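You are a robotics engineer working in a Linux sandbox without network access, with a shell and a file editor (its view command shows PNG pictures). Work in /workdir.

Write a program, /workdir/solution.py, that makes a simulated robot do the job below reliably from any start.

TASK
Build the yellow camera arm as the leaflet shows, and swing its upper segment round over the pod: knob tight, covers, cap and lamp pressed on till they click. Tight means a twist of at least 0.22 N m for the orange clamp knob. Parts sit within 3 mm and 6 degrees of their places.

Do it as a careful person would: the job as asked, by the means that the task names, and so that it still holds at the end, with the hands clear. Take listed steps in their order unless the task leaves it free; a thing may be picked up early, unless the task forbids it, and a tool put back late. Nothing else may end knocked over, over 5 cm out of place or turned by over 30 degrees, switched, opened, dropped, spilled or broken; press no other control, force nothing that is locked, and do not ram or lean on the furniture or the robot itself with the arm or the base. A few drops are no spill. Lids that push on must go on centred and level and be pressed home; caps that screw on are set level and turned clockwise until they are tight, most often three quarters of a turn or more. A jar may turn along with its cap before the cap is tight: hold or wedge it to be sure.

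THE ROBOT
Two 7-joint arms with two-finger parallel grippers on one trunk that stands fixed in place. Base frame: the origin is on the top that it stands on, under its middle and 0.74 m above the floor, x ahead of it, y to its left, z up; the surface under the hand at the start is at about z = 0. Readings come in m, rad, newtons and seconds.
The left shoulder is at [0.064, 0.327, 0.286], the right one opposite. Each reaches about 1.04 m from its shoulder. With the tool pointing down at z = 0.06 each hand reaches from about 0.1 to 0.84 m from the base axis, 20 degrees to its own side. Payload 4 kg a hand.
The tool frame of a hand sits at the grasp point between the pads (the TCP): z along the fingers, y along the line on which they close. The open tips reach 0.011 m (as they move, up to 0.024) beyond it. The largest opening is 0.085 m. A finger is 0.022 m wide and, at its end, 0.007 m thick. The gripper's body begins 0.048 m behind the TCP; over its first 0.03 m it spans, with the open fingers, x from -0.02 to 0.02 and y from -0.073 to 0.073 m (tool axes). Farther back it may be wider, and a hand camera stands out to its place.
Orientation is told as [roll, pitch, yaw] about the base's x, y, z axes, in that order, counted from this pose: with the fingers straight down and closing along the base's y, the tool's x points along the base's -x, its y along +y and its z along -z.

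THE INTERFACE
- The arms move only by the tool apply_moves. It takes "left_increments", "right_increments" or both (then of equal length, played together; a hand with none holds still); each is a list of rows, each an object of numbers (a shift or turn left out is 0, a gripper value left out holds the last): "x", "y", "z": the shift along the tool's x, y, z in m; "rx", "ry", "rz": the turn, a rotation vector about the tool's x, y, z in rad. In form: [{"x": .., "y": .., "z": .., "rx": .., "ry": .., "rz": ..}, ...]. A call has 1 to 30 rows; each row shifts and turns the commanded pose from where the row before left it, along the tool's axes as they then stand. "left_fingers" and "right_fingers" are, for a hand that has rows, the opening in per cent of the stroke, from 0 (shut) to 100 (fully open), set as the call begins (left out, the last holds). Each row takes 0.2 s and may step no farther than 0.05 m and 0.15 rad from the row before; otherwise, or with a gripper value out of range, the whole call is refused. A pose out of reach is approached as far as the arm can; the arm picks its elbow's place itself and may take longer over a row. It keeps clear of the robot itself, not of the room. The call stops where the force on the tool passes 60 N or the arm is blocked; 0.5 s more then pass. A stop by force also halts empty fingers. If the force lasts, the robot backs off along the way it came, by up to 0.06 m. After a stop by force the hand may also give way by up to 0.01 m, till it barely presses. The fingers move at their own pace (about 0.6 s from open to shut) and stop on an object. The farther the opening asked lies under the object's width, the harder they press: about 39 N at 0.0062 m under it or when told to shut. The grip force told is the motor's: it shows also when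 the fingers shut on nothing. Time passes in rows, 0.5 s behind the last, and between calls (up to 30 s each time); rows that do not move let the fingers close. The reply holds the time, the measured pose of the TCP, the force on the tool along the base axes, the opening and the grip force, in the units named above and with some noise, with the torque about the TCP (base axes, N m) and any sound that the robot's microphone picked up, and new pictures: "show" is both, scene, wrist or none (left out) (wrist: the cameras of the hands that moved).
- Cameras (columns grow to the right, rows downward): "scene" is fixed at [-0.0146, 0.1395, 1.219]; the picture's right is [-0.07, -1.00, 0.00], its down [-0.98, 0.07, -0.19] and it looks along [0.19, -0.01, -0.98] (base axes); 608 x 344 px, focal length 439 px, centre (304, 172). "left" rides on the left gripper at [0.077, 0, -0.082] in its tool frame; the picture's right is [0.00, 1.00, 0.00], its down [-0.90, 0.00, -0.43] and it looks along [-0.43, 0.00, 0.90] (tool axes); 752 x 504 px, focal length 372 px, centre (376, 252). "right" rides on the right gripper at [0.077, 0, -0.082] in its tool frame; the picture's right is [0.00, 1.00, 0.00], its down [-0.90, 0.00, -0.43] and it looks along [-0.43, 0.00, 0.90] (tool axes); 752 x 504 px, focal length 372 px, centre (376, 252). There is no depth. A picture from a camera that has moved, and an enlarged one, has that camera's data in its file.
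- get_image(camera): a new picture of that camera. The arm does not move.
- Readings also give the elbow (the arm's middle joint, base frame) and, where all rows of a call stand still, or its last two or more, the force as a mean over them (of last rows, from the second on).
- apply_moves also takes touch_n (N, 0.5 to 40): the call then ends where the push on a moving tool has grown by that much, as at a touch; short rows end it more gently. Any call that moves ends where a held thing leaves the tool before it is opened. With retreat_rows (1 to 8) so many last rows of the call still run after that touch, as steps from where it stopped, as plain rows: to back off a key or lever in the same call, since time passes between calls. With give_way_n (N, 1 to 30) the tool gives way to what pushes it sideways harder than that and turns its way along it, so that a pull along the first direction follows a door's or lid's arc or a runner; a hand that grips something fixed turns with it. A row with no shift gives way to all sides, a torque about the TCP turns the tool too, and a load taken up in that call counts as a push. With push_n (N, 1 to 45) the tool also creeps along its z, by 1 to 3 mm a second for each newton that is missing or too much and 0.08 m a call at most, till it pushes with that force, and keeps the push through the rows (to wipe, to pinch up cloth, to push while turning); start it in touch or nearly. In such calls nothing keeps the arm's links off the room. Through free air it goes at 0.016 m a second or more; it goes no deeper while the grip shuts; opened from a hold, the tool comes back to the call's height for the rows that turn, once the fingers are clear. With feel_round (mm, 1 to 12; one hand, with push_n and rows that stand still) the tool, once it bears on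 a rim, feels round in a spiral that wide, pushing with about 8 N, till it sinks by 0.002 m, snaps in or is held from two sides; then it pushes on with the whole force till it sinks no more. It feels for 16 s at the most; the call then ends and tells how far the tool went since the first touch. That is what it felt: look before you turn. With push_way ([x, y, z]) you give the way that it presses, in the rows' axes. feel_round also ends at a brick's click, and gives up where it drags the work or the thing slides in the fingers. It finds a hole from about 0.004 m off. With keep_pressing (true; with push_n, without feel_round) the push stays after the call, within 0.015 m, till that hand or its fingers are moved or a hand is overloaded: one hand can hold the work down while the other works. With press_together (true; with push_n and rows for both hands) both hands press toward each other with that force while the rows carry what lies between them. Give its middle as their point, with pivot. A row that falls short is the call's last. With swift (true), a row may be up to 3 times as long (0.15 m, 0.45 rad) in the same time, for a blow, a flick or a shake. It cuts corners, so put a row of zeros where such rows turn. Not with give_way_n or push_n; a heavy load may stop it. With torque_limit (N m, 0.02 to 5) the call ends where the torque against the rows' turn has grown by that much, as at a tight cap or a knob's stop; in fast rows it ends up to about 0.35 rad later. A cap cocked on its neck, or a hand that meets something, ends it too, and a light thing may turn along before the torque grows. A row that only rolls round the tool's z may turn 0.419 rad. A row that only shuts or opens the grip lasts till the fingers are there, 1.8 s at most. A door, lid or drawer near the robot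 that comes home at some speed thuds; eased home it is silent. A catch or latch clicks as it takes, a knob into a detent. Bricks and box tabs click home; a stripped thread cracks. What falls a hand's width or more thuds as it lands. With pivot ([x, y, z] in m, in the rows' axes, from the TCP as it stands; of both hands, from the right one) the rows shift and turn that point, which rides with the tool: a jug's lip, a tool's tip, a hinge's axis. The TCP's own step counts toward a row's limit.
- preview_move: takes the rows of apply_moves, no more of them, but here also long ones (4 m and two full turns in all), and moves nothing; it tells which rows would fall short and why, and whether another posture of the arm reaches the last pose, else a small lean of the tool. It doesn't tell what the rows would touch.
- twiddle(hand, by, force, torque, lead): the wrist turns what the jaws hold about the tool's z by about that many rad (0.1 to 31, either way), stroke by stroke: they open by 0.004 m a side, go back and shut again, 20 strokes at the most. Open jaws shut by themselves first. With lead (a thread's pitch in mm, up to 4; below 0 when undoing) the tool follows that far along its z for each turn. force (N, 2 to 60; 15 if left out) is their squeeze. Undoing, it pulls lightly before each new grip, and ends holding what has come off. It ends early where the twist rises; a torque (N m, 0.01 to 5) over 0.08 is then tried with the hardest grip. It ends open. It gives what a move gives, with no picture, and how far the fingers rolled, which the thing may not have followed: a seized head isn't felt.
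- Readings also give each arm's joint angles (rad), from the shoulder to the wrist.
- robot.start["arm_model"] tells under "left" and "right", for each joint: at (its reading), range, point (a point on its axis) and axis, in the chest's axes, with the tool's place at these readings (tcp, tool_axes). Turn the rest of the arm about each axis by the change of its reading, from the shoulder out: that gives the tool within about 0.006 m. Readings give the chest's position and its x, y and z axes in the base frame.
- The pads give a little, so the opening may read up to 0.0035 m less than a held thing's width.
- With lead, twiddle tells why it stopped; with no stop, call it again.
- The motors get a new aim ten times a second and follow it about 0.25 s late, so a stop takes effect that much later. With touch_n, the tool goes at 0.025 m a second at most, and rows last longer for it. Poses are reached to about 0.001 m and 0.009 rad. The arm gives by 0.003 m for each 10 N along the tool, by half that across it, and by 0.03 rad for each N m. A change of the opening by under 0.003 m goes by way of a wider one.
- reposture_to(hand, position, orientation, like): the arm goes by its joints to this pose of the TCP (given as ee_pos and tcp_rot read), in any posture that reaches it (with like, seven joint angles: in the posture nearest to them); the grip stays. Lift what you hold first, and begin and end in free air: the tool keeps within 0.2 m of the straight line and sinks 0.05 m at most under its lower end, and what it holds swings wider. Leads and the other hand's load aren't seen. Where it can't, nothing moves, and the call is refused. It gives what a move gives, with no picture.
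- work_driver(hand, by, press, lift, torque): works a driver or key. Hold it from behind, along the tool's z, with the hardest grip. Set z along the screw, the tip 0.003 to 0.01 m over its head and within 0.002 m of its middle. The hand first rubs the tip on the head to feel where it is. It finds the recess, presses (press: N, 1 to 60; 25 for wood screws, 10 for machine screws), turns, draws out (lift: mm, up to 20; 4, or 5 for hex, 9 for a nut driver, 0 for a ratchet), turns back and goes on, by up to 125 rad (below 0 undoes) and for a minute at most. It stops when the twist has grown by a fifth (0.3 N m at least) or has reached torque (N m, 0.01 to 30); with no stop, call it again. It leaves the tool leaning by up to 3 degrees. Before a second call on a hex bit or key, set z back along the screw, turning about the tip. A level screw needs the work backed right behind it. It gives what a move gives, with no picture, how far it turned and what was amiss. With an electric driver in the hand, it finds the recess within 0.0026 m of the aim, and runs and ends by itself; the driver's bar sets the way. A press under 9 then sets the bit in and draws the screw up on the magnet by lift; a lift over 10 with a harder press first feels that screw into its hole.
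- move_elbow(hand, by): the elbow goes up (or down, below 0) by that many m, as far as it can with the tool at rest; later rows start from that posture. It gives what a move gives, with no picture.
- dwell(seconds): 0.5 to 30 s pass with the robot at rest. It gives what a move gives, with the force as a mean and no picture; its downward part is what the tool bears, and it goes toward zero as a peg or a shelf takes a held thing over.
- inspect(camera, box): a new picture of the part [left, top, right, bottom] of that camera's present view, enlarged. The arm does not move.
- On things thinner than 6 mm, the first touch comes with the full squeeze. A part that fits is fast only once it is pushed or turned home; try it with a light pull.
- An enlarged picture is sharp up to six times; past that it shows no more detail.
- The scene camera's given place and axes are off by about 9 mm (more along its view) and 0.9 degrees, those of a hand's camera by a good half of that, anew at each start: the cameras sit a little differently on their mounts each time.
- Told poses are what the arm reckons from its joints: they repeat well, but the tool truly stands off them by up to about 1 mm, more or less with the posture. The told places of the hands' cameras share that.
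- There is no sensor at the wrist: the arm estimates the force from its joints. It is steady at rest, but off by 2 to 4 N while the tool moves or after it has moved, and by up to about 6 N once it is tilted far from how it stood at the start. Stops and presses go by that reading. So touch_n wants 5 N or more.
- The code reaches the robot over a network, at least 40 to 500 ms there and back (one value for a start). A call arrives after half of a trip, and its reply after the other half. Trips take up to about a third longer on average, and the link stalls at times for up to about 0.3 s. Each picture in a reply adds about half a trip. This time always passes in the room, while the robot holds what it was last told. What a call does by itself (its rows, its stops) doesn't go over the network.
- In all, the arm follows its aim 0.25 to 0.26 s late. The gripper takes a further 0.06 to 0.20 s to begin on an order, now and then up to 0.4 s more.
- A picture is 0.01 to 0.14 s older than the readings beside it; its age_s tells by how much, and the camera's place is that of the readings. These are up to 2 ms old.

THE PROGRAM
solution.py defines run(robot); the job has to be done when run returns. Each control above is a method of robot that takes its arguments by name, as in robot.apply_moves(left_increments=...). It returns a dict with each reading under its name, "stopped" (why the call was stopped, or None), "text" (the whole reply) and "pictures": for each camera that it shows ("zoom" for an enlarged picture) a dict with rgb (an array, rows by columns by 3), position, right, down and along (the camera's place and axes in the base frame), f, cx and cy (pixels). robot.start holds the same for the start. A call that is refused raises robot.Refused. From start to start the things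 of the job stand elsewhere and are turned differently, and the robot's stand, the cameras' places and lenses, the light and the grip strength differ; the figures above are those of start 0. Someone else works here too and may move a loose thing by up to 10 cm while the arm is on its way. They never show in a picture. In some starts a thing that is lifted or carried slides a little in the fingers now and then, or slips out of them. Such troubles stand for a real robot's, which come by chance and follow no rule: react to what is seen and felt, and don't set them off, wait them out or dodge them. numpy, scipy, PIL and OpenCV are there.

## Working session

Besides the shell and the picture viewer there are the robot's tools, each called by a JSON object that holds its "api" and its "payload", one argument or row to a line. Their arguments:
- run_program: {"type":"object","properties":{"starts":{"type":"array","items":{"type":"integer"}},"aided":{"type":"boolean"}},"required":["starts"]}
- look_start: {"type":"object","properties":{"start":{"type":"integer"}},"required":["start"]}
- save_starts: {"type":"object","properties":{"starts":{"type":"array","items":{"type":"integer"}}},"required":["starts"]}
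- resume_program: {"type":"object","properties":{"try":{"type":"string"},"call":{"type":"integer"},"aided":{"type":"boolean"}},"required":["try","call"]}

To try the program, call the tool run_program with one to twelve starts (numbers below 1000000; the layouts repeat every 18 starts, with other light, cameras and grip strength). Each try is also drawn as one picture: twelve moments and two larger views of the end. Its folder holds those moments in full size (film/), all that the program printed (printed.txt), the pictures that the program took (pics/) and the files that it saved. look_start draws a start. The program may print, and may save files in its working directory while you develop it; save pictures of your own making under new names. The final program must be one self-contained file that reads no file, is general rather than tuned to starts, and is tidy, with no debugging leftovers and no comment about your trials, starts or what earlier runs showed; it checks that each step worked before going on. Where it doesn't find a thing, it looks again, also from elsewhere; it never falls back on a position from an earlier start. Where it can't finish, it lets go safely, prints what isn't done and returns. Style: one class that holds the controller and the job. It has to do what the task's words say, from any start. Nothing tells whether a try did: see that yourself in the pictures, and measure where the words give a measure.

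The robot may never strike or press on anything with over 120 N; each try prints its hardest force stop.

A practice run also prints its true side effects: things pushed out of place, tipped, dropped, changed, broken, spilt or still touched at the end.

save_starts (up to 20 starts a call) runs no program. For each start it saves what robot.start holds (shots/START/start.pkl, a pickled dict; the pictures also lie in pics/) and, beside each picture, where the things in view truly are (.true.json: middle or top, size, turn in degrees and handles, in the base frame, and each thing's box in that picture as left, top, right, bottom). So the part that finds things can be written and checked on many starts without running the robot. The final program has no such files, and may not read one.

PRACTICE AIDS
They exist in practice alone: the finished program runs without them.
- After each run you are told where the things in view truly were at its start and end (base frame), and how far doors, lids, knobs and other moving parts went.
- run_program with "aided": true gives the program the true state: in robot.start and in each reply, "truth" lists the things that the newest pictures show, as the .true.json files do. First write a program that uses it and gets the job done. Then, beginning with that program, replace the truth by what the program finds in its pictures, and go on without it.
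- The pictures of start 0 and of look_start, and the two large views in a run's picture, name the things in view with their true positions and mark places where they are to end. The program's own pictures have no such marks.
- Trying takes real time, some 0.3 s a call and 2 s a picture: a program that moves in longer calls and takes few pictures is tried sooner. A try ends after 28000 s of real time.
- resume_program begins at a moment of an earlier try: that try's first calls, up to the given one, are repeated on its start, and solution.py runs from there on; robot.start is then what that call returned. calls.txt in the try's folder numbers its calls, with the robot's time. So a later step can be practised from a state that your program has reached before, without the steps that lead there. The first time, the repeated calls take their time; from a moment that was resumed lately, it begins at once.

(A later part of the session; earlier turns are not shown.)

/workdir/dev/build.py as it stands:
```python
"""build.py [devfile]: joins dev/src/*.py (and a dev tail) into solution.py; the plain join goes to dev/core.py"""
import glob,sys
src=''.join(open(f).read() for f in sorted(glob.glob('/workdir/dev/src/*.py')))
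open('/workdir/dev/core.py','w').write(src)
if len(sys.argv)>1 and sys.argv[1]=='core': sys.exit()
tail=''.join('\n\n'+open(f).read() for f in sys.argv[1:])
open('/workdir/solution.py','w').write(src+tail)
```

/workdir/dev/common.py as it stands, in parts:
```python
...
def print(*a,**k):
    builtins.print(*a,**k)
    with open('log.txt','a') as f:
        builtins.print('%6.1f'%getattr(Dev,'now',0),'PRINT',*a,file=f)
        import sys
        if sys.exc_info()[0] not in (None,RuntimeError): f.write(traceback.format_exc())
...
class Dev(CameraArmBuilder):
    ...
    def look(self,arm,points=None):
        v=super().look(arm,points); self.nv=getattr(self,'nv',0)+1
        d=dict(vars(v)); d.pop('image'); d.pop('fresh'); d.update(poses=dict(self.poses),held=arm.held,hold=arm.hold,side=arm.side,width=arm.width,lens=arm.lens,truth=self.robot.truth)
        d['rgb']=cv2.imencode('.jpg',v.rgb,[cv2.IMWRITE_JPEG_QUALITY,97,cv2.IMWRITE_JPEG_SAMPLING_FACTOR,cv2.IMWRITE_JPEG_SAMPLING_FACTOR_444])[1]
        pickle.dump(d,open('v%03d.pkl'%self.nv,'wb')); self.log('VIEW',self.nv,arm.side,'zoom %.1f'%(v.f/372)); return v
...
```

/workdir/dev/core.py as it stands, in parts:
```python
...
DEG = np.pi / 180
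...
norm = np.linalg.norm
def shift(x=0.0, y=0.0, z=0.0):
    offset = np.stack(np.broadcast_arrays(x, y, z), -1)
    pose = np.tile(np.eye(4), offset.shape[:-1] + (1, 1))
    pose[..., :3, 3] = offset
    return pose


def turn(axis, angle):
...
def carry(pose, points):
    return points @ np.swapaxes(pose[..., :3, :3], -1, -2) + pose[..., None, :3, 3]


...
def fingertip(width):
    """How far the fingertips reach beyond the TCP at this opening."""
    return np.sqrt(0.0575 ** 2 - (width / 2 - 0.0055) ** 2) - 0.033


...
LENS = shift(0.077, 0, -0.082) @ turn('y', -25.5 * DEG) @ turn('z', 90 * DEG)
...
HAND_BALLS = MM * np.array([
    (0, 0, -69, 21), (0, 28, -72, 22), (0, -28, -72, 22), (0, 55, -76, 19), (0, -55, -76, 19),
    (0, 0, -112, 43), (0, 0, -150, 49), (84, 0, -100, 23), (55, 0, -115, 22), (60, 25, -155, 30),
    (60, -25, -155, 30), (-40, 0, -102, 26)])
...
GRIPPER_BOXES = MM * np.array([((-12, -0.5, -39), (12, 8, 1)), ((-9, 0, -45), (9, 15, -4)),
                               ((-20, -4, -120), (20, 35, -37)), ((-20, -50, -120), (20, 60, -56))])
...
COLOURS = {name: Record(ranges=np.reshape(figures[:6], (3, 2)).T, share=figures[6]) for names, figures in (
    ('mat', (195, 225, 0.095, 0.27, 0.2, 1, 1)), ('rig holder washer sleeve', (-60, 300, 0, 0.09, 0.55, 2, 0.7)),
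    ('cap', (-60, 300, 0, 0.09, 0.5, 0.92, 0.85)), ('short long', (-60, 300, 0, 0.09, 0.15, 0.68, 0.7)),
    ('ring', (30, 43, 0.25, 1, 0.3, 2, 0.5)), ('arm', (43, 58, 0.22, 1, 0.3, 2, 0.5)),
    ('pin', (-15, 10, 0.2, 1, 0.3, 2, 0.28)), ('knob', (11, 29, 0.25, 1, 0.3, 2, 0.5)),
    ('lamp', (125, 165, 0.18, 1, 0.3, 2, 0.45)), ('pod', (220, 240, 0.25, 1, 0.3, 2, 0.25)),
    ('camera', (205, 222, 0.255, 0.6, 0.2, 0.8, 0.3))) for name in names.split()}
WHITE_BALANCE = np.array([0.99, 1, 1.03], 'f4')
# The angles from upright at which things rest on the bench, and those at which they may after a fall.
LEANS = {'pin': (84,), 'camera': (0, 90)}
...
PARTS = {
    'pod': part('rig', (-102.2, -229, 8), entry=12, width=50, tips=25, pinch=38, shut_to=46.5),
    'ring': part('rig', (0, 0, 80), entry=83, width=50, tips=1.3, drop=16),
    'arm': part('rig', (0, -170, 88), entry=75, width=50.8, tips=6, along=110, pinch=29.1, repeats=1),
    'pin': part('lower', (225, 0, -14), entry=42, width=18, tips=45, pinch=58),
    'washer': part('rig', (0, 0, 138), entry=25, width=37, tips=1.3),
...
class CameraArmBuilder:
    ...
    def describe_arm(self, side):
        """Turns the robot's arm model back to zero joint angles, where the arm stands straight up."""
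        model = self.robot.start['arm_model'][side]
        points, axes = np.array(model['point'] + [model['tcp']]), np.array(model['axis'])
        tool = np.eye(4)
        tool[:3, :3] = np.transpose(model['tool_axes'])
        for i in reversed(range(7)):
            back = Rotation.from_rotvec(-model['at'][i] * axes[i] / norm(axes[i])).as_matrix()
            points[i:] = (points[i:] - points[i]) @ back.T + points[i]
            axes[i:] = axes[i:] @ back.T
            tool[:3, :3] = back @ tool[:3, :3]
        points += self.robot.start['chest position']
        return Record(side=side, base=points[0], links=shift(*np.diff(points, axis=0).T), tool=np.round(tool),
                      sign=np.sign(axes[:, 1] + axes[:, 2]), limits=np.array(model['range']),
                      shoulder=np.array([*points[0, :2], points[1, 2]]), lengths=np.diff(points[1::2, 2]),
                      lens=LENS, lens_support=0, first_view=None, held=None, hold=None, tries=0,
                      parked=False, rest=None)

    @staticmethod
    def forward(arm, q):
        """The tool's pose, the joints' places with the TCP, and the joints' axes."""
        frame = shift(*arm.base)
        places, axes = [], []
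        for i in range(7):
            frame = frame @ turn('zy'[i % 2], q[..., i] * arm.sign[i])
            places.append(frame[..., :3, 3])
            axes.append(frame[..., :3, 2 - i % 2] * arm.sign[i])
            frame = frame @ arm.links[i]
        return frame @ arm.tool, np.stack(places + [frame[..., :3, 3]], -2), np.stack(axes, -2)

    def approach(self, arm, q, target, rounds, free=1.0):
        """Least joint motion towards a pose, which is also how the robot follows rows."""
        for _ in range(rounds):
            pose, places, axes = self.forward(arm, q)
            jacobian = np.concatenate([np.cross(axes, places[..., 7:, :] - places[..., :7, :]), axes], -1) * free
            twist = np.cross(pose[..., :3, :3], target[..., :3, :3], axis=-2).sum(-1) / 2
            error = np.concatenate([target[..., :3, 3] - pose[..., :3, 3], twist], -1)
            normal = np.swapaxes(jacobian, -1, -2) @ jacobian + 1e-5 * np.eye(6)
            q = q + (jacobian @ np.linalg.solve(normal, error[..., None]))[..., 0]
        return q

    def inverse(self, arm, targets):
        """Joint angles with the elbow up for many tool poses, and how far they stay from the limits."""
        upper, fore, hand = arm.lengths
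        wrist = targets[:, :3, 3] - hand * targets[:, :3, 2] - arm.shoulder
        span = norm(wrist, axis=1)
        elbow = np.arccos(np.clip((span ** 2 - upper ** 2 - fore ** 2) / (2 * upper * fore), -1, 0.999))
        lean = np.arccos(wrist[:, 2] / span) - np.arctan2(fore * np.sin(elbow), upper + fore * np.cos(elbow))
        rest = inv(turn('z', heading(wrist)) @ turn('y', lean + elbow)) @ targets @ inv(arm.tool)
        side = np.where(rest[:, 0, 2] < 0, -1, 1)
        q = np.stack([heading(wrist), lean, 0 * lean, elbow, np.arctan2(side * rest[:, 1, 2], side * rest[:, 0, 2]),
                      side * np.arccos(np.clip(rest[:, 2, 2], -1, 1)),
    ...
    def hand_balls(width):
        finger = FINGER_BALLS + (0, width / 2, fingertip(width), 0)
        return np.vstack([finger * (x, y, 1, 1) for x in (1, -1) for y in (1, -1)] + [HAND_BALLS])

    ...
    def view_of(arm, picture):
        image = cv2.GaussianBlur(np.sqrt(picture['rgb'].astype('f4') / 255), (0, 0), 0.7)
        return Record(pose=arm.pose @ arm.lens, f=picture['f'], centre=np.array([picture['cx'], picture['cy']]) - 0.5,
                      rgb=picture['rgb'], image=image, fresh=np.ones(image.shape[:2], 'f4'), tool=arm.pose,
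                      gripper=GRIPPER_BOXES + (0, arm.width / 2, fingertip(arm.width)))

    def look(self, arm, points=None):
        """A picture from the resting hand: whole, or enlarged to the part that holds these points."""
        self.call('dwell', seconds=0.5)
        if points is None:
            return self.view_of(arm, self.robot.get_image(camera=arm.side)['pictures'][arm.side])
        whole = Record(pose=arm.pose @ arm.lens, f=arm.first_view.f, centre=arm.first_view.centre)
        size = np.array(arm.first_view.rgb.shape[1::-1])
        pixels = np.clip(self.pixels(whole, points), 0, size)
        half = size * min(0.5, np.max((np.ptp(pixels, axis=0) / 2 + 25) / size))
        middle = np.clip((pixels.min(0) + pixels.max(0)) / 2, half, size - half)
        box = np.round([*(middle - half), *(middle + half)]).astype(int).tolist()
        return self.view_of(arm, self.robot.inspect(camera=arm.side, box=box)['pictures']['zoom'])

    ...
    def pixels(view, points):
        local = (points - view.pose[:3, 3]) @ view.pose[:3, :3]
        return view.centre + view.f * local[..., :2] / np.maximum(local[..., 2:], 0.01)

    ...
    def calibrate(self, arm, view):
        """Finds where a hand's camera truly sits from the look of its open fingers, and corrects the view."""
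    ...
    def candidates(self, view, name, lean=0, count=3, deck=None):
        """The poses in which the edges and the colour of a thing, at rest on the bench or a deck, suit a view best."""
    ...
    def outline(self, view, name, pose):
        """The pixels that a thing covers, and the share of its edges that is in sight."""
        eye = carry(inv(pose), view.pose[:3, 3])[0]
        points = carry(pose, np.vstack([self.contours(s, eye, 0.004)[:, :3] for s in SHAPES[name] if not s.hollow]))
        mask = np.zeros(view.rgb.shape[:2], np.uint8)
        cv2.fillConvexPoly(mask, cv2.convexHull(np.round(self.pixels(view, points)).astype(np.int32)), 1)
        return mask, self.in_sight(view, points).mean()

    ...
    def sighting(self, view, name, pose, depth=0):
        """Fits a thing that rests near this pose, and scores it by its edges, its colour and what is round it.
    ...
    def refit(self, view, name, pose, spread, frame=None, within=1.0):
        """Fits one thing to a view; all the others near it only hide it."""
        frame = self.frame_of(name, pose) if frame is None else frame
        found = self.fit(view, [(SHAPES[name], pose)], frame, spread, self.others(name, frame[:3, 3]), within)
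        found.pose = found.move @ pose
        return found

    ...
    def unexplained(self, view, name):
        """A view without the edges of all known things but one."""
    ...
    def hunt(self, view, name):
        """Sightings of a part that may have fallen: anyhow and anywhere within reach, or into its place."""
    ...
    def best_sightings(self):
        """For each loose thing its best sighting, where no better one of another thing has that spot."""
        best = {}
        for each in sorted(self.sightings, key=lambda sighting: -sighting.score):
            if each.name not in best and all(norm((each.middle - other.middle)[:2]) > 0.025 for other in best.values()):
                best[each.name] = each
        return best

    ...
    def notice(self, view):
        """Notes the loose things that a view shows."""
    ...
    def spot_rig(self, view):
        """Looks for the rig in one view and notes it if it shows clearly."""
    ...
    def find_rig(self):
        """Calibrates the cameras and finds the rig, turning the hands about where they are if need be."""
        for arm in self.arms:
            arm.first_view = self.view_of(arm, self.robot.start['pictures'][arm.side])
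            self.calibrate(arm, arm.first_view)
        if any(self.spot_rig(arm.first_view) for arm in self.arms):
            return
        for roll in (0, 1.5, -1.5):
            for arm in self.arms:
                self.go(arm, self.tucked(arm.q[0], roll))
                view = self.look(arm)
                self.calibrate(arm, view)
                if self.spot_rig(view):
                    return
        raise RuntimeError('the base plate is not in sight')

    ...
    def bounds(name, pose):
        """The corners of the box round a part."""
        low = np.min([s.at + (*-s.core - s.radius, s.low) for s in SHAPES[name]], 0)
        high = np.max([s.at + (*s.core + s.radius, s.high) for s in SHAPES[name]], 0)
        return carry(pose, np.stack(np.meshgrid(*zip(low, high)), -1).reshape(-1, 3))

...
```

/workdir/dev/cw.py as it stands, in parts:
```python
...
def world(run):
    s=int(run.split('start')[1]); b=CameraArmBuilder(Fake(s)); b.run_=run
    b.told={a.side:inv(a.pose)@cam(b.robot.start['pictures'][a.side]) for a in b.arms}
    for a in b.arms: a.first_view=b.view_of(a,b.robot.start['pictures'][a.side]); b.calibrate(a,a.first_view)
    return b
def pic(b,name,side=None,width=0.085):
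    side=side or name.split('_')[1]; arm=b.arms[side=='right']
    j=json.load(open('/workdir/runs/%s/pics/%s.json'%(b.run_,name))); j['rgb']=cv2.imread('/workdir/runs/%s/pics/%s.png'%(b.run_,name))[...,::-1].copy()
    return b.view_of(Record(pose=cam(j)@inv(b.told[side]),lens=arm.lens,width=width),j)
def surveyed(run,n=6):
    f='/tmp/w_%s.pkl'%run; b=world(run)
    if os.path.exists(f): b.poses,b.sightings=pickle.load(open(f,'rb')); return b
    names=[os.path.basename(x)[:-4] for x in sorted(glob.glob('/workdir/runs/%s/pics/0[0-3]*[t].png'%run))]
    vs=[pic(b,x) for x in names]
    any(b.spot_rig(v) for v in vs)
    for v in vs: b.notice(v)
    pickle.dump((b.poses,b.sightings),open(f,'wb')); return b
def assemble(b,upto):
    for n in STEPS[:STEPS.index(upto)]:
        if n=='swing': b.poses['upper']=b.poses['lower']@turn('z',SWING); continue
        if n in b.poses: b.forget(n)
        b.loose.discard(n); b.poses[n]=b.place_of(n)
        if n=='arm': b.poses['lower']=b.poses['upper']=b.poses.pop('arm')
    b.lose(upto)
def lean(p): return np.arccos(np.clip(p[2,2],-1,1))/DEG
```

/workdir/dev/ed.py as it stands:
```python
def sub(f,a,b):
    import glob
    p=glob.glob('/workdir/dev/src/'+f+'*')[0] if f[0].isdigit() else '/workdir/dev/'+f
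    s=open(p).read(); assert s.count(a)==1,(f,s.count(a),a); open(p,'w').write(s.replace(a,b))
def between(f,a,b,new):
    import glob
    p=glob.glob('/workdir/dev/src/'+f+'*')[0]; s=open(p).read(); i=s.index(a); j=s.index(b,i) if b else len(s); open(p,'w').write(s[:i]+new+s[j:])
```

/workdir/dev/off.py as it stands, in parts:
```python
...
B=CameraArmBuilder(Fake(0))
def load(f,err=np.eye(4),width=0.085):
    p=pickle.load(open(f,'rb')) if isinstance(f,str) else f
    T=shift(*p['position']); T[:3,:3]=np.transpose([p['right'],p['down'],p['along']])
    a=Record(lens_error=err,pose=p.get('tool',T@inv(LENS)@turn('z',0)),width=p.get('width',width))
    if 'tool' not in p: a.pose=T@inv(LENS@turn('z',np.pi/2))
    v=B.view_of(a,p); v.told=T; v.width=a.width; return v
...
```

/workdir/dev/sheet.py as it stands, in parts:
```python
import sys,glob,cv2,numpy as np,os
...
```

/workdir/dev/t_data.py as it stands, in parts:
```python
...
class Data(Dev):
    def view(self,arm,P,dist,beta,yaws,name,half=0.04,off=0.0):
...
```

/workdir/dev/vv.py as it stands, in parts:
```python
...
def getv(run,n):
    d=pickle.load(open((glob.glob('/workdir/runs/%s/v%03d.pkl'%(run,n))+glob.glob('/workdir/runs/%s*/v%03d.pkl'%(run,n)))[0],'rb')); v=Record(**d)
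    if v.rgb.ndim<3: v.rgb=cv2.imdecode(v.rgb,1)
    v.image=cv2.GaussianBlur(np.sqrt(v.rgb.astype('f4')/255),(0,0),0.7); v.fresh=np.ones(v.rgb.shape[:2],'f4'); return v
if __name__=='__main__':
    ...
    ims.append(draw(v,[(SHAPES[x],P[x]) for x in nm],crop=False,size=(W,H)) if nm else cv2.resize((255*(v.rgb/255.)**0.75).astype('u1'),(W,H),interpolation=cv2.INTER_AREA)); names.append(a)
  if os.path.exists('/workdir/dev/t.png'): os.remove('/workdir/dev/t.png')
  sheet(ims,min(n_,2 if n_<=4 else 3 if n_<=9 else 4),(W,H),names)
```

```bash
cd /workdir/dev; cp core.py /tmp/core_043.py; cat > /tmp/e4.py <<'EOF'
import sys; sys.path.insert(0,'/workdir/dev')
from ed import *
sub('20',"WHITE_BALANCE = np.array([0.99, 1, 1.03], 'f4')\n","""# The mat's colour in a balanced picture; a camera's gains act on pixel values with the offset of the sRGB curve.
MAT_COLOUR = np.array([59, 73, 87], 'f4') / 255
SRGB_OFFSET = 0.055
""")
between('40',"    @staticmethod\n    def view_of","    def look(self",'''    def view_of(self, arm, picture):
        image = cv2.GaussianBlur(np.sqrt(picture['rgb'].astype('f4') / 255), (0, 0), 0.7)
        return Record(pose=arm.pose @ arm.lens, f=picture['f'], centre=np.array([picture['cx'], picture['cy']]) - 0.5,
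                      rgb=picture['rgb'], image=image, tints=self.tints(image, arm.gains), tool=arm.pose,
                      fresh=np.ones(image.shape[:2], 'f4'),
                      gripper=GRIPPER_BOXES + (0, arm.width / 2, fingertip(arm.width)))

''')
between('40',"    @staticmethod\n    def painted","    @staticmethod\n    def pixels",'''    @staticmethod
    def tints(image, gains):
        """Hue, saturation and value of each pixel, without the camera's colour cast."""
        balanced = np.sqrt(np.maximum((image ** 2 + SRGB_OFFSET) * gains - SRGB_OFFSET, 0))
        tints = cv2.cvtColor(balanced, cv2.COLOR_RGB2HSV)
        tints[..., 0] -= 360 * (tints[..., 0] > 300)
        return tints

    @staticmethod
    def painted(view, name):
        """Which pixels have the colour of a thing."""
        return cv2.inRange(view.tints, *COLOURS[name].ranges).astype('f4') / 255

    def balance(self, arm, view):
        """Finds the gains that undo a camera's colour cast: roughly from the grey fingers, then from the mat."""
        levels = view.image ** 2 + SRGB_OFFSET
        spots = self.pixels(view, carry(view.tool, self.hand_balls(arm.width)[:-len(HAND_BALLS), :3])).astype(int)
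        columns, rows = spots[np.all((spots >= 0) & (spots < levels.shape[1::-1]), 1)].T
        arm.gains = np.median(levels[rows, columns, 1:2] / levels[rows, columns], 0)
        for _ in range(3):
            view.tints = self.tints(view.image, arm.gains)
            mat = self.painted(view, 'mat') > 0
            if mat.mean() > 0.04:
                arm.gains = (MAT_COLOUR + SRGB_OFFSET) / np.median(levels[mat], 0)

''')
sub('30',"lens=LENS, lens_support=0, first_view=None, held=None, hold=None, tries=0,\n                      parked=False, rest=None)","lens=LENS, lens_support=0, gains=1, first_view=None, held=None, hold=None, tries=0,\n                      parked=False, rest=None)")
sub('50',"""            self.calibrate(arm, arm.first_view)
""","""            self.calibrate(arm, arm.first_view)
            self.balance(arm, arm.first_view)
""")
sub('cw.py',"b.calibrate(a,a.first_view)","b.calibrate(a,a.first_view); b.balance(a,a.first_view)")
sub('cw.py',"lens=arm.lens,width=width)","lens=arm.lens,width=width,gains=arm.gains)")
sub('vv.py',"v.fresh=np.ones(v.rgb.shape[:2],'f4'); return v","v.fresh=np.ones(v.rgb.shape[:2],'f4'); v.tints=B.tints(v.image,d.get('gains',np.array([0.985,1,1.048],'f4'))); return v")
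sub('common.py',"d.pop('fresh'); d.update(","d.pop('fresh'); d.pop('tints'); d.update(gains=arm.gains,")
EOF
python3 /tmp/e4.py; python3 build.py core; grep -n "WHITE_BAL\|view_of\|painted" sim.py fake.py src/* | cut -c1-140; rm -f /tmp/w_*.pkl
cat > /tmp/t10.py <<'EOF'
import sys; sys.path.insert(0,'/workdir/dev')
from cw import *
NAMES={'bronze thrust ring':'ring','yellow jointed arm':'arm','red locating pin':'pin','test pod':'pod','thick washer':'washer','nylon sleeve':'sleeve','round camera':'camera','orange clamp knob':'knob','long cable cover':'long','short cable cover':'short','grey elbow cap':'cap','green signal lamp':'lamp','parts holder':'holder'}
runs=[os.path.basename(r) for r in sorted(glob.glob('/workdir/runs/028_*')+glob.glob('/workdir/runs/039_*')+glob.glob('/workdir/runs/043_*'))][int(sys.argv[1])::2]
OLD=np.array([0.985,1,1.048],'f4'); out=[]
for run in runs:
    s=int(run.split('start')[1]); b=world(run); T=json.load(open('/workdir/shots/%d/pics/000_scene.true.json'%s))['things']
    print(s,[np.round(a.gains,2) for a in b.arms],flush=True)
    for f in sorted(glob.glob('/workdir/runs/%s/pics/0[0-2]*t.png'%run)):
        n=os.path.basename(f)[:-4]; v=pic(b,n); o=Record(**{**vars(v),'tints':b.tints(v.image,OLD)})
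        for t in T:
            nm=NAMES.get(t['name'])
            if nm in (None,'arm','pin') or t['tilt']>5: continue
            c=t['centre']; P=shift(c[0],c[1],0)@turn('z',t['yaw']*DEG)
            if b.outline(v,nm,P)[1]<0.95: continue
            sg=b.sighting(v,nm,P)
            if b.refit(v,nm,sg.pose,(0.002,0.002,0,0,0,0.02)).support<0.6: continue
            so=b.sighting(o,nm,P); out.append((s,n,nm,so.score,sg.score,so.colour,sg.colour))
pickle.dump(out,open('/tmp/col%s.pkl'%sys.argv[1],'wb'))
EOF
python3 /tmp/t10.py 0 > /tmp/o0 & python3 /tmp/t10.py 1 >/tmp/o1; wait; cat /tmp/o0 /tmp/o1 | sed 's/array//g; s/, dtype=float32//g' | sort | paste - - ; python3 - <<'EOF'
import pickle,numpy as np
np.set_printoptions(precision=2,suppress=True)
R=pickle.load(open('/tmp/col0.pkl','rb'))+pickle.load(open('/tmp/col1.pkl','rb'))
for nm in sorted({r[2] for r in R}):
    a=np.array([r[3:] for r in R if r[2]==nm]); print(nm,len(a),'old',np.percentile(a[:,0],[0,5,15,50]),'new',np.percentile(a[:,1],[0,5,15,50]),'col',np.percentile(a[:,3],[0,5,15,50]))
print([(r[0],r[1],r[2],round(r[3],2),round(r[4],2),round(r[6],2)) for r in R if r[4]<0.4 or r[4]<r[3]-0.12])
EOF
```

```text
src/40_edges.py:4:    def view_of(self, arm, picture):
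src/40_edges.py:15:            return self.view_of(arm, self.robot.get_image(camera=arm.side)['pictures'][arm.side])
src/40_edges.py:22:        return self.view_of(arm, self.robot.inspect(camera=arm.side, box=box)['pictures']['zoom'])
src/40_edges.py:33:    def painted(view, name):
src/40_edges.py:45:            mat = self.painted(view, 'mat') > 0
src/50_finding.py:22:        colour = self.painted(view, self.colour_of(name, template.rest))
src/50_finding.py:36:                                    for image in (sharp, colour, self.painted(view, 'mat'), view.fresh))
src/50_finding.py:114:        colour = min(1, cv2.mean(self.painted(view, paint), mask)[0] / COLOURS[paint].share / (0.2 if edgewise else 1)
src/50_finding.py:115:        ground = cv2.mean(self.painted(view, 'arm' if floor > 0.05 else 'mat'), around)[0]
src/50_finding.py:172:        yellow = cv2.morphologyEx(self.painted(view, 'arm').astype(np.uint8), cv2.MORPH_OPEN, np.ones((5, 5), np.uint8
src/50_finding.py:324:        bare = self.painted(view, 'mat')
src/50_finding.py:366:            arm.first_view = self.view_of(arm, self.robot.start['pictures'][arm.side])
200 [([1.01, 1.01, 1.04]), ([1.03, 1.  , 1.02])]	201 [([1.09, 1.09, 1.14]), ([1.04, 1.05, 1.11])]
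202 [([0.99, 1.02, 1.07]), ([1.03, 1.05, 1.08])]	203 [([1.01, 1.01, 1.06]), ([1.09, 1.1 , 1.18])]
204 [([0.9 , 0.94, 1.01]), ([1.05, 1.09, 1.17])]	205 [([0.85, 0.9 , 0.96]), ([0.99, 1.02, 1.08])]
206 [([1.02, 1.  , 1.  ]), ([1.12, 1.13, 1.16])]	207 [([0.93, 0.93, 0.97]), ([1.06, 1.12, 1.2 ])]
208 [([0.82, 0.86, 0.93]), ([0.87, 0.89, 0.96])]	209 [([0.92, 0.93, 1.  ]), ([0.99, 1.04, 1.13])]
210 [([0.89, 0.89, 0.93]), ([0.8 , 1.12, 1.4 ])]	211 [([0.97, 0.98, 1.03]), ([0.81, 0.82, 0.85])]
212 [([1.11, 1.11, 1.17]), ([0.98, 1.01, 1.06])]	213 [([0.82, 0.8 , 0.82]), ([0.98, 0.97, 1.  ])]
214 [([1.14, 1.15, 1.18]), ([1.07, 1.07, 1.13])]	215 [([1.05, 1.04, 1.06]), ([1.13, 1.12, 1.19])]
216 [([1.05, 1.05, 1.16]), ([1.  , 1.02, 1.09])]	217 [([0.96, 0.98, 1.05]), ([1.04, 1.07, 1.16])]
218 [([1.06, 1.09, 1.16]), ([1.11, 1.12, 1.16])]	219 [([0.94, 0.97, 1.01]), ([1.02, 1.01, 1.03])]
220 [([1.06, 1.04, 1.06]), ([0.96, 0.96, 0.98])]	221 [([0.92, 0.95, 1.03]), ([0.99, 1.03, 1.09])]
222 [([0.89, 0.95, 1.04]), ([0.99, 1.  , 1.06])]	223 [([1.08, 1.06, 1.12]), ([1.14, 1.16, 1.23])]
224 [([0.94, 0.95, 1.  ]), ([0.99, 0.99, 1.03])]	225 [([0.86, 0.9 , 0.97]), ([0.85, 0.87, 0.92])]
226 [([0.95, 0.96, 0.99]), ([0.98, 1.01, 1.07])]	227 [([1.16, 1.05, 1.02]), ([1.02, 1.04, 1.08])]
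228 [([0.87, 0.88, 0.92]), ([1.11, 1.1 , 1.13])]	229 [([0.74, 0.84, 0.95]), ([0.86, 0.89, 0.95])]
230 [([0.96, 0.98, 1.03]), ([0.88, 0.89, 0.93])]	231 [([1.  , 1.02, 1.09]), ([1.17, 1.21, 1.3 ])]
232 [([0.97, 0.97, 1.02]), ([1.04, 1.09, 1.16])]	233 [([0.94, 0.96, 1.  ]), ([1.01, 1.02, 1.06])]
234 [([0.96, 0.99, 1.05]), ([1.03, 1.  , 1.02])]	235 [([0.91, 0.93, 0.99]), ([1.03, 1.07, 1.12])]
camera 71 old [0.02 0.72 0.76 0.85] new [0.64 0.73 0.76 0.85] col [1. 1. 1. 1.]
cap 92 old [0.   0.56 0.66 0.74] new [0.54 0.64 0.68 0.75] col [0.88 0.91 0.98 1.  ]
holder 57 old [0.26 0.69 0.76 0.82] new [0.7  0.74 0.78 0.84] col [1. 1. 1. 1.]
knob 75 old [0.42 0.55 0.62 0.73] new [0.56 0.6  0.63 0.73] col [1. 1. 1. 1.]
lamp 111 old [0.   0.53 0.67 0.77] new [0.45 0.6  0.68 0.78] col [1. 1. 1. 1.]
long 87 old [0.   0.34 0.79 0.9 ] new [0.54 0.77 0.82 0.91] col [0.94 1.   1.   1.  ]
pod 90 old [0.   0.04 0.73 0.89] new [0.   0.1  0.77 0.9 ] col [0.   0.12 0.99 1.  ]
ring 68 old [0.49 0.7  0.75 0.83] new [0.67 0.74 0.79 0.84] col [1. 1. 1. 1.]
short 79 old [0.34 0.77 0.84 0.91] new [0.68 0.78 0.85 0.91] col [0.82 1.   1.   1.  ]
sleeve 91 old [0.   0.57 0.63 0.7 ] new [0.55 0.6  0.65 0.71] col [0.88 0.93 1.   1.  ]
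washer 82 old [0.   0.71 0.8  0.88] new [0.52 0.74 0.84 0.89] col [0.58 1.   1.   1.  ]
[(202, '026_right', 'pod', np.float64(0.2), np.float64(0.1), 0.12), (214, '025_right', 'pod', np.float64(0.0), np.float64(0.0), 0.0), (220, '024_right', 'pod', np.float64(0.42), np.float64(0.15), 0.19), (224, '015_left', 'pod', np.float64(0.1), np.float64(0.11), 0.13), (230, '025_right', 'pod', np.float64(0.0), np.float64(0.0), 0.0), (201, '026_right', 'pod', np.float64(0.31), np.float64(0.27), 0.31), (209, '024_right', 'pod', np.float64(0.0), np.float64(0.0), 0.0), (215, '023_left', 'pod', np.float64(0.91), np.float64(0.65), 0.76), (219, '000_right', 'pod', np.float64(0.79), np.float64(0.6), 0.64), (225, '008_right', 'washer', np.float64(0.89), np.float64(0.52), 0.58), (227, '026_right', 'pod', np.float64(0.0), np.float64(0.0), 0.0)]
```

```bash
cd /workdir/dev; cat > /tmp/t11.py <<'EOF'
import sys; sys.path.insert(0,'/workdir/dev')
from cw import *
NAMES={'bronze thrust ring':'ring','yellow jointed arm':'arm','red locating pin':'pin','test pod':'pod','thick washer':'washer','nylon sleeve':'sleeve','round camera':'camera','orange clamp knob':'knob','long cable cover':'long','short cable cover':'short','grey elbow cap':'cap','green signal lamp':'lamp','parts holder':'holder'}
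runs=[os.path.basename(r) for r in sorted(glob.glob('/workdir/runs/028_*')+glob.glob('/workdir/runs/039_*')+glob.glob('/workdir/runs/043_*'))][int(sys.argv[1])::2]
for run in runs:
    s=int(run.split('start')[1]); b=world(run); T=json.load(open('/workdir/shots/%d/pics/000_scene.true.json'%s))['things']
    fs=[os.path.basename(x)[:-4] for x in sorted(glob.glob('/workdir/runs/%s/pics/*.png'%run))]
    fs=[f for f in fs[:[i for i,f in enumerate(fs) if 'zoom' in f][0]] if 'scene' not in f][:7]
    vs=[pic(b,x) for x in fs]; any(b.spot_rig(v) for v in vs)
    for v in vs: b.notice(v)
    best=b.best_sightings(); T={NAMES[t['name']]:t for t in T if t['name'] in NAMES}; o=''
    for n in [*PARTS,'holder']:
        if n not in best: o+=' %s:MISSING'%n; continue
        e=norm(best[n].middle[:2]-T[n]['centre'][:2])*1000 if n in T else 0
        if best[n].score<0.62 or e>8: o+=' %s:%.2f(%.0f)'%(n,best[n].score,e)
    print(s,'bare %d'%b.bare.sum(),o,flush=True)
EOF
python3 /tmp/t11.py 0 > /tmp/o0 2>&1 & python3 /tmp/t11.py 1 >/tmp/o1 2>&1; wait; cat /tmp/o0 /tmp/o1 | sort
python3 - <<'EOF'
import cv2,numpy as np
ims=[cv2.imread('/workdir/runs/%s/pics/%s.png'%a) for a in (('039_start214','025_right'),('043_start230','025_right'),('039_start220','024_right'),('043_start225','008_right'))]
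cv2.imwrite('/workdir/dev/t.png',np.vstack([np.hstack(ims[:2]),np.hstack(ims[2:])]))
EOF
```

```text
200 bare 27470 
201 bare 27659 
202 bare 27423 
203 bare 26739  arm:0.57(3)
204 bare 27403  pin:0.60(1)
205 bare 27449 
206 bare 27460 
207 bare 26204 
208 bare 27365  pin:0.62(2) knob:0.62(0)
209 bare 27161  arm:0.48(5)
210 bare 27477 
211 bare 26418 
212 bare 27466  pin:0.57(5)
213 bare 26899 
214 bare 27905 
215 bare 27246 
216 bare 28143 
217 bare 27297 
218 bare 27466 
219 bare 27678  knob:0.57(2)
220 bare 27468 
221 bare 27470  pod:MISSING
222 bare 27001 
223 bare 27406 
224 bare 27474 
225 bare 25309 
226 bare 27051  knob:0.59(1)
227 bare 27372 
228 bare 27774 
229 bare 26183 
230 bare 27635 
231 bare 27139  arm:0.59(2) camera:0.52(2)
232 bare 27374 
233 bare 27246 
234 bare 27456  arm:0.61(5) knob:0.62(1) sleeve:0.58(4)
235 bare 27468  lamp:0.59(2)
```

View /workdir/dev/t.png

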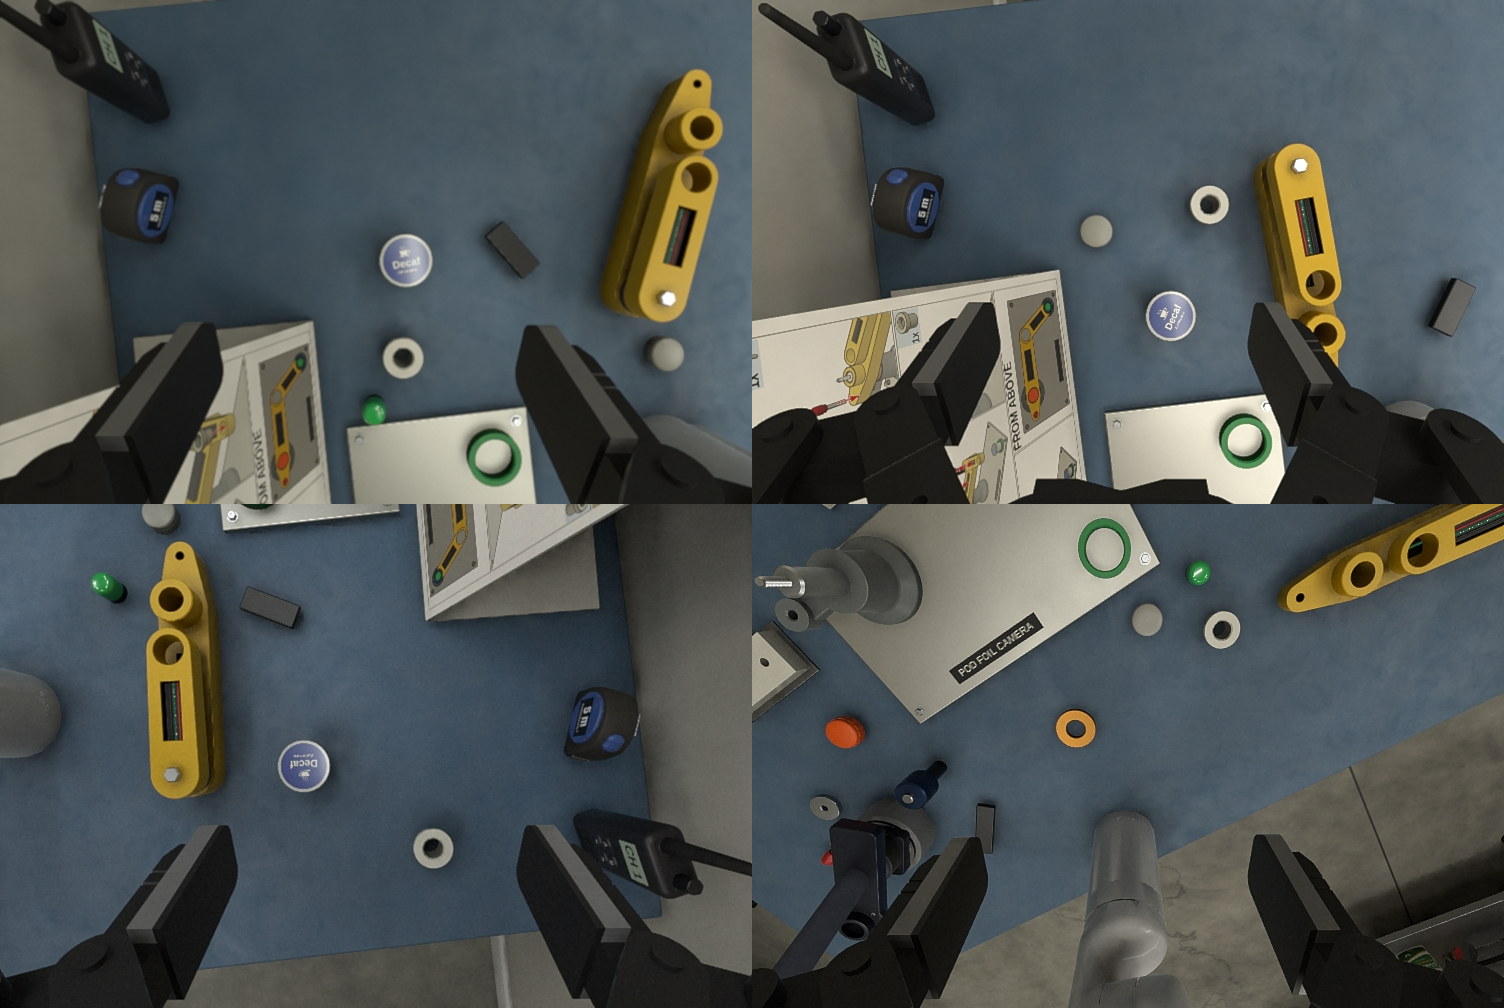

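```bash
cd /workdir/dev; cat > /tmp/t12.py <<'EOF'
import sys; sys.path.insert(0,'/workdir/dev')
from cw import *
for run,n,(u,v_) in (('039_start214','025_right',(406,260)),('043_start230','025_right',(419,315)),('039_start220','024_right',(304,262))):
    b=world(run); v=pic(b,n); t=v.tints[v_-15:v_+15,u-15:u+15].reshape(-1,3); print(np.percentile(t,[10,50,90],axis=0).T.round(2).tolist())
    for lo in (0.25,0.12,0.1): print(lo,cv2.inRange(v.tints,np.array([220,lo,0.3]),np.array([245,1,2.])).astype(bool).sum(),end=' ')
    print()
EOF
python3 /tmp/t12.py; python3 sheet.py 039_start221 0 45 4
```

```text
[[230.2, 232.16, 234.92], [0.03, 0.07, 0.16], [0.78, 0.88, 0.94]]
0.25 563 0.12 1311 0.1 1508 
[[229.15, 230.75, 232.71], [0.04, 0.11, 0.2], [0.71, 0.79, 0.85]]
0.25 409 0.12 1364 0.1 1673 
[[228.38, 230.05, 232.71], [0.04, 0.14, 0.23], [0.68, 0.73, 0.8]]
0.25 516 0.12 1800 0.1 2116 
```

```bash
cd /workdir/dev; python3 - <<'EOF'
from ed import *
sub('20',"('pod', (220, 240, 0.25, 1, 0.3, 2, 0.25))","('pod', (222, 240, 0.11, 1, 0.3, 2, 0.25))")
EOF
python3 build.py core; python3 /tmp/t11.py 0 > /tmp/o0 2>&1 & python3 /tmp/t11.py 1 >/tmp/o1 2>&1; wait; cat /tmp/o0 /tmp/o1 | sort | grep : ; for r in 225 226 228 231; do echo $r $(ls ../runs/043_start$r/pics | grep png | sed 's/.png//; s/_zoom/z/; s/_left/l/; s/_right/r/' | tr '\n' ' '); done
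```

```text
203 bare 26739  arm:0.57(3)
204 bare 27403  pin:0.60(1)
208 bare 27365  pin:0.62(2) knob:0.62(0)
209 bare 27161  arm:0.48(5)
212 bare 27466  pin:0.57(5)
219 bare 27678  knob:0.57(2)
221 bare 27470  pod:0.41(4)
226 bare 27051  knob:0.59(1)
231 bare 27139  arm:0.59(2) camera:0.52(2)
234 bare 27456  arm:0.61(5) knob:0.62(1) sleeve:0.58(4)
235 bare 27468  lamp:0.59(2)
225 000l 000r 000_scene 004l 008r 015l 019l 023l 029r 033r 038z 049z 056z 067z 078l 082z 086z 096z 103z 112z 121z 128z 139z 144z 155z 162z 167z 177z 187z 198z 207z 213z 217z 224z 234z 283z 290z 298z 305z 312z 319z 325z 333z 341z 347z 352z 361z 367z 371z 379z 386z 393z 402z 410z
226 000l 000r 000_scene 007l 011l 015l 019l 023l 036z 047z 054z 062z 073r 083z 087z 095z 103z 109z 118z 129z 133z 137z 147z 158z 166z 176z 186z 191z 200z 206z 211z 218z 227z 277z 282z 290z 297z 303z 311z 317z 326z 334z 340z 346z 355z 361z 370z 379z 385z 389z 397z 404z
228 000l 000r 000_scene 006l 010l 014l 018l 029r 034z 046z 053z 060z 071z 078z 091z 101z 108z 113z 118z 127z 134z 139z 150z 156z 166z 173z 177z 191z 199z 250z 255z 263z 271z 276z 284z 292z 299z 309z 319z 330z 335z 340z 350z 356z 361z 369z 376z 380z 388z 395z
231 000l 000r 000_scene 007l 011l 015l 019l 023l 028l 032l 041z 052z 059z 067z 078r 089z 099z 108z 115z 128z 138z 145z 149z 154z 162z 174z 179z 189z 198z 208z 215z 222z 226z 231z 238z 248r 251z 260z 268z 316z 328z 336z 343z 348z 357z 363z 372z 381z 387z 392z 400z 406z 411z 415z 424l 427l 431l 434l 438l 441l 450r 457z 461r 464r 467r 470r 473r 478z 487z 493z 498z 503z 512z 519z
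```

```bash
cd /workdir/dev; cat > sh2.py <<'EOF'
import sys,glob,cv2,numpy as np,os
cols=int(sys.argv[1]); W=1500//cols; H=W*2//3; ims=[]
for a in sys.argv[2:]:
  run,ns=a.split(':')
  for n in ns.split(','):
    f=glob.glob('/workdir/runs/%s/pics/%03d_*.png'%(run,int(n)))[0]
    im=cv2.imread(f); s=min(W/im.shape[1],H/im.shape[0]); im=cv2.resize(im,None,fx=s,fy=s,interpolation=cv2.INTER_AREA)
    c=np.zeros((H,W,3),np.uint8); c[:im.shape[0],:im.shape[1]]=im[:H,:W]; cv2.putText(c,run[-3:]+' '+os.path.basename(f)[:-4],(4,16),0,0.55,(0,255,255),2); ims.append(c)
while len(ims)%cols: ims.append(ims[0]*0)
cv2.imwrite('/workdir/dev/t.png',np.vstack([np.hstack(ims[i:i+cols]) for i in range(0,len(ims),cols)]))
EOF
python3 sh2.py 5 043_start225:67,78,82 043_start226:62,73,83 043_start228:299,309,319,330 043_start231:415,424,427,431,434,438,441,450,457,461,464,467,470,473,478
```

```text
(no output)
```

View /workdir/dev/t.png

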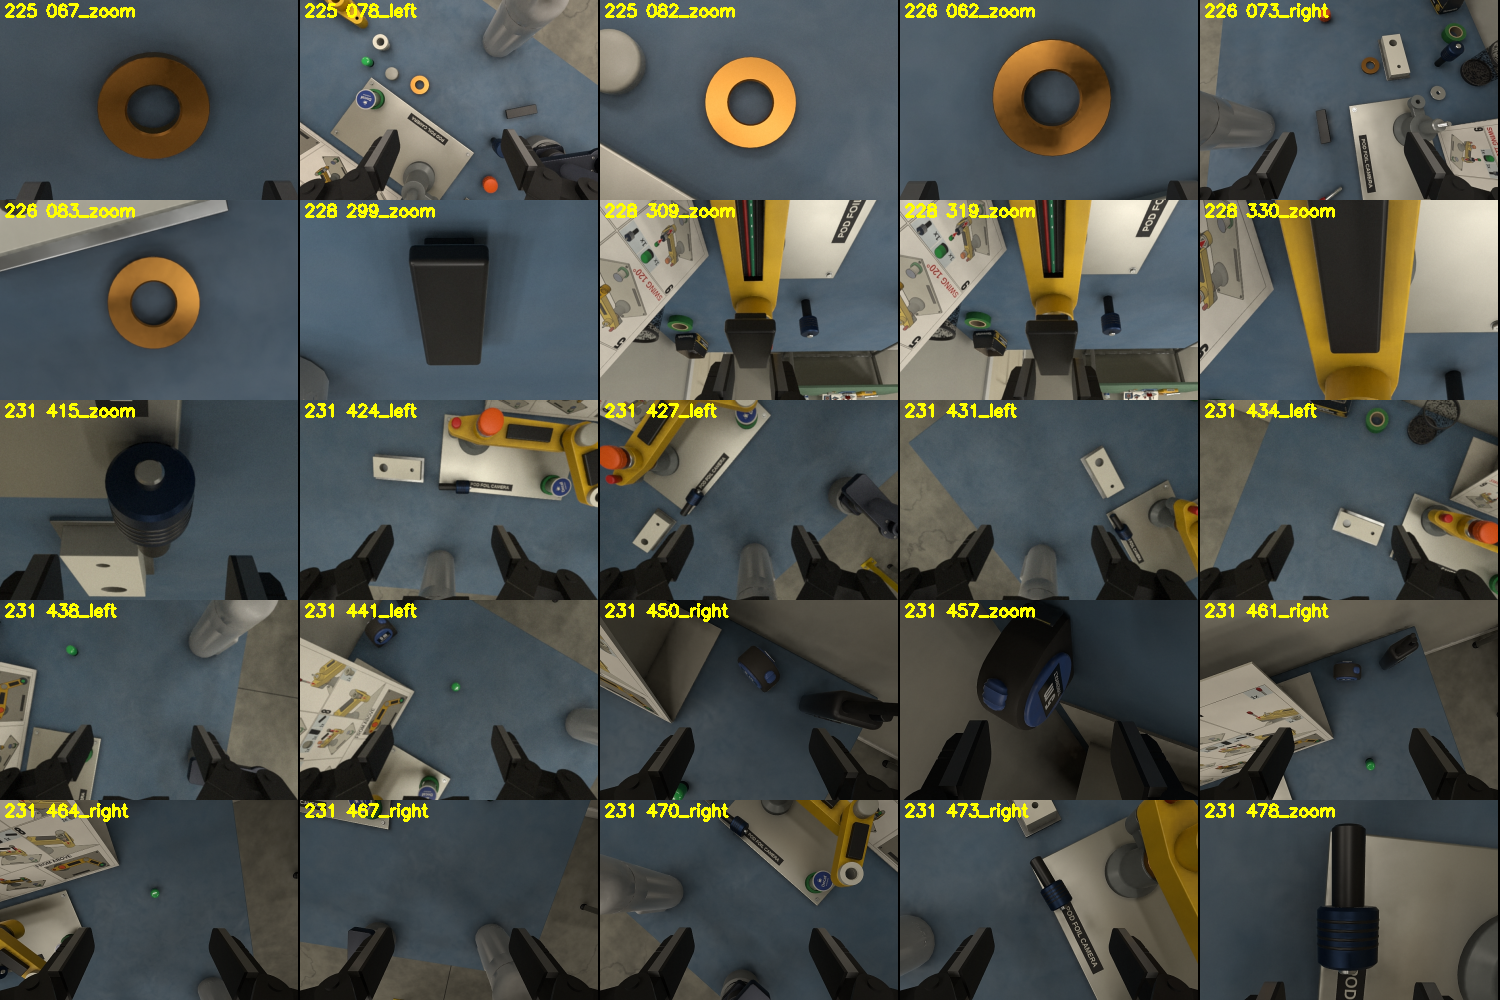

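```bash
cd /workdir/dev; cat > /tmp/t13.py <<'EOF'
import sys; sys.path.insert(0,'/workdir/dev')
from cw import *
b=surveyed('043_start231'); assemble(b,'camera'); b.last_seen['camera']=np.array([0.33,0.33,0.1]); b.loose.discard('holder'); 
for n in ('424_left','427_left','431_left','441_left','450_right','470_right','473_right'):
    v=pic(b,n); t=time.time(); s=sorted(b.hunt(v,'camera'),key=lambda e:-e.score)[:3]
    print(n,[(round(e.score,2),round(e.colour,2),round(lean(e.pose)),e.askew,np.round(e.middle*1000).astype(int).tolist()) for e in s],round(time.time()-t))
    if n=='473_right': P=s[0].pose
for n in ('424_left','427_left','431_left','470_right','473_right'):
    v=pic(b,n); m=b.unexplained(v,'camera'); a=b.sighting(v,'camera',P); c=b.sighting(m,'camera',P)
    mask=b.outline(v,'camera',a.pose)[0]; t=v.tints[mask>0]
    print(n,'plain %.2f masked %.2f col %.2f'%(a.score,c.score,a.colour),'sup %.2f'%b.refit(v,'camera',a.pose,(.001,.001,.001,0,0,.01)).support,[round(norm(b.bounds('camera',x).mean(0)-a.middle)*1000) for x in b.candidates(m,'camera',90,5)],np.percentile(t,[25,50,75],axis=0).T.round(2).tolist())
EOF
python3 /tmp/t13.py | sed 's/np.float64//g'
```

```text
424_left [((0.25), 0.91, 0, False, [331, 297, 52]), ((0.21), 0.82, 160, True, [323, 286, 48]), ((0.19), 0.58, 90, False, [319, 311, 27])] 9
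427_left [((0.37), 1.0, 134, True, [320, 274, 46]), ((0.31), 0.75, 90, True, [321, 314, 19]), ((0.31), 0.75, 89, True, [321, 312, 23])] 6
431_left [((0.0), 0.0, 0, False, [347, 41, 152]), ((0.0), 0.0, 0, False, [347, 41, 160]), ((0.0), 0.0, 0, False, [347, 41, 168])] 1
441_left [((0.28), 0.99, 0, False, [630, -249, 44]), ((0.27), 1, 23, True, [643, -251, 45]), ((0.21), 0.83, 0, False, [633, -237, 44])] 5
450_right [((0.0), 0.0, 0, False, [347, 41, 152]), ((0.0), 0.0, 0, False, [347, 41, 160]), ((0.0), 0.0, 0, False, [347, 41, 168])] 1
470_right [((0.57), 0.99, 90, True, [320, 312, 25]), ((0.51), 1, 89, True, [323, 273, 25]), ((0.48), 0.99, 90, False, [320, 312, 26])] 10
473_right [((0.62), 1, 90, True, [318, 311, 26]), ((0.6), 1, 90, True, [318, 310, 26]), ((0.57), 1, 90, False, [318, 311, 27])] 12
424_left plain 0.34 masked 0.20 col 0.58 sup 0.76 [7, 15, 45] [[58.71, 212.1, 217.84], [0.03, 0.13, 0.23], [0.36, 0.45, 0.54]]
427_left plain 0.43 masked 0.28 col 0.73 sup 0.79 [10, 21, 412, 442, 413] [[61.4, 213.55, 218.61], [0.03, 0.13, 0.25], [0.34, 0.43, 0.53]]
431_left plain 0.24 masked 0.19 col 0.62 sup 0.73 [] [[53.38, 212.22, 219.61], [0.03, 0.11, 0.23], [0.34, 0.39, 0.49]]
470_right plain 0.64 masked 0.49 col 0.98 sup 0.87 [10, 407, 39, 18, 455] [[142.7, 213.7, 216.64], [0.03, 0.11, 0.27], [0.33, 0.4, 0.52]]
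473_right plain 0.68 masked 0.59 col 1.00 sup 0.92 [8, 30, 44, 13] [[72.89, 212.7, 216.03], [0.02, 0.11, 0.3], [0.33, 0.42, 0.54]]
```

```bash
cd /workdir/dev; cat > /tmp/t14.py <<'EOF'
import sys; sys.path.insert(0,'/workdir/dev')
from cw import *
np.set_printoptions(precision=3)
for run in ('043_start227','043_start229','028_start210','043_start231','039_start214','043_start235'):
    b=world(run)
    for f in sorted(glob.glob('/workdir/runs/%s/pics/0[0-2]*t.png'%run))[1::2]:
        v=pic(b,os.path.basename(f)[:-4]); t=v.tints; m=(abs(t[...,0]-209)<12)&(t[...,1]>0.1)&(t[...,2]>0.3)
        m=cv2.erode(m.astype('u1'),np.ones((9,9),'u1'))>0
        print(run[-3:],f[-12:-4],'sat',np.percentile(t[m][:,1],[1,10,50,90,97,99]),'hue',np.percentile(t[m][:,0],[1,50,99]).round())
EOF
python3 /tmp/t14.py
```

```text
227 00_right sat [0.146 0.157 0.176 0.197 0.206 0.212] hue [206. 208. 211.]
227 011_left sat [0.139 0.151 0.166 0.187 0.199 0.208] hue [207. 209. 211.]
227 22_right sat [0.138 0.15  0.167 0.194 0.205 0.212] hue [206. 209. 212.]
229 00_right sat [0.148 0.159 0.175 0.2   0.211 0.219] hue [205. 208. 212.]
229 009_left sat [0.147 0.158 0.174 0.198 0.207 0.212] hue [206. 208. 211.]
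229 20_right sat [0.139 0.153 0.171 0.197 0.208 0.215] hue [204. 208. 212.]
229 29_right sat [0.139 0.153 0.17  0.192 0.204 0.217] hue [204. 209. 213.]
210 00_right sat [0.136 0.158 0.177 0.196 0.206 0.212] hue [204. 208. 213.]
210 011_left sat [0.142 0.152 0.168 0.19  0.202 0.213] hue [206. 209. 211.]
210 019_left sat [0.132 0.149 0.168 0.195 0.206 0.212] hue [206. 209. 211.]
231 00_right sat [0.143 0.157 0.177 0.197 0.206 0.212] hue [206. 209. 211.]
231 011_left sat [0.136 0.148 0.163 0.184 0.192 0.198] hue [205. 209. 213.]
231 019_left sat [0.13  0.146 0.164 0.184 0.193 0.199] hue [205. 209. 214.]
231 028_left sat [0.127 0.141 0.159 0.183 0.193 0.199] hue [205. 209. 214.]
214 00_right sat [0.144 0.157 0.175 0.196 0.205 0.21 ] hue [207. 209. 211.]
214 009_left sat [0.14  0.152 0.167 0.185 0.193 0.199] hue [205. 209. 214.]
214 21_right sat [0.136 0.15  0.165 0.187 0.197 0.202] hue [207. 209. 210.]
235 00_right sat [0.146 0.157 0.175 0.195 0.204 0.21 ] hue [205. 209. 213.]
235 013_left sat [0.139 0.151 0.166 0.182 0.191 0.198] hue [206. 209. 212.]
235 021_left sat [0.131 0.149 0.168 0.185 0.194 0.199] hue [206. 209. 212.]
```

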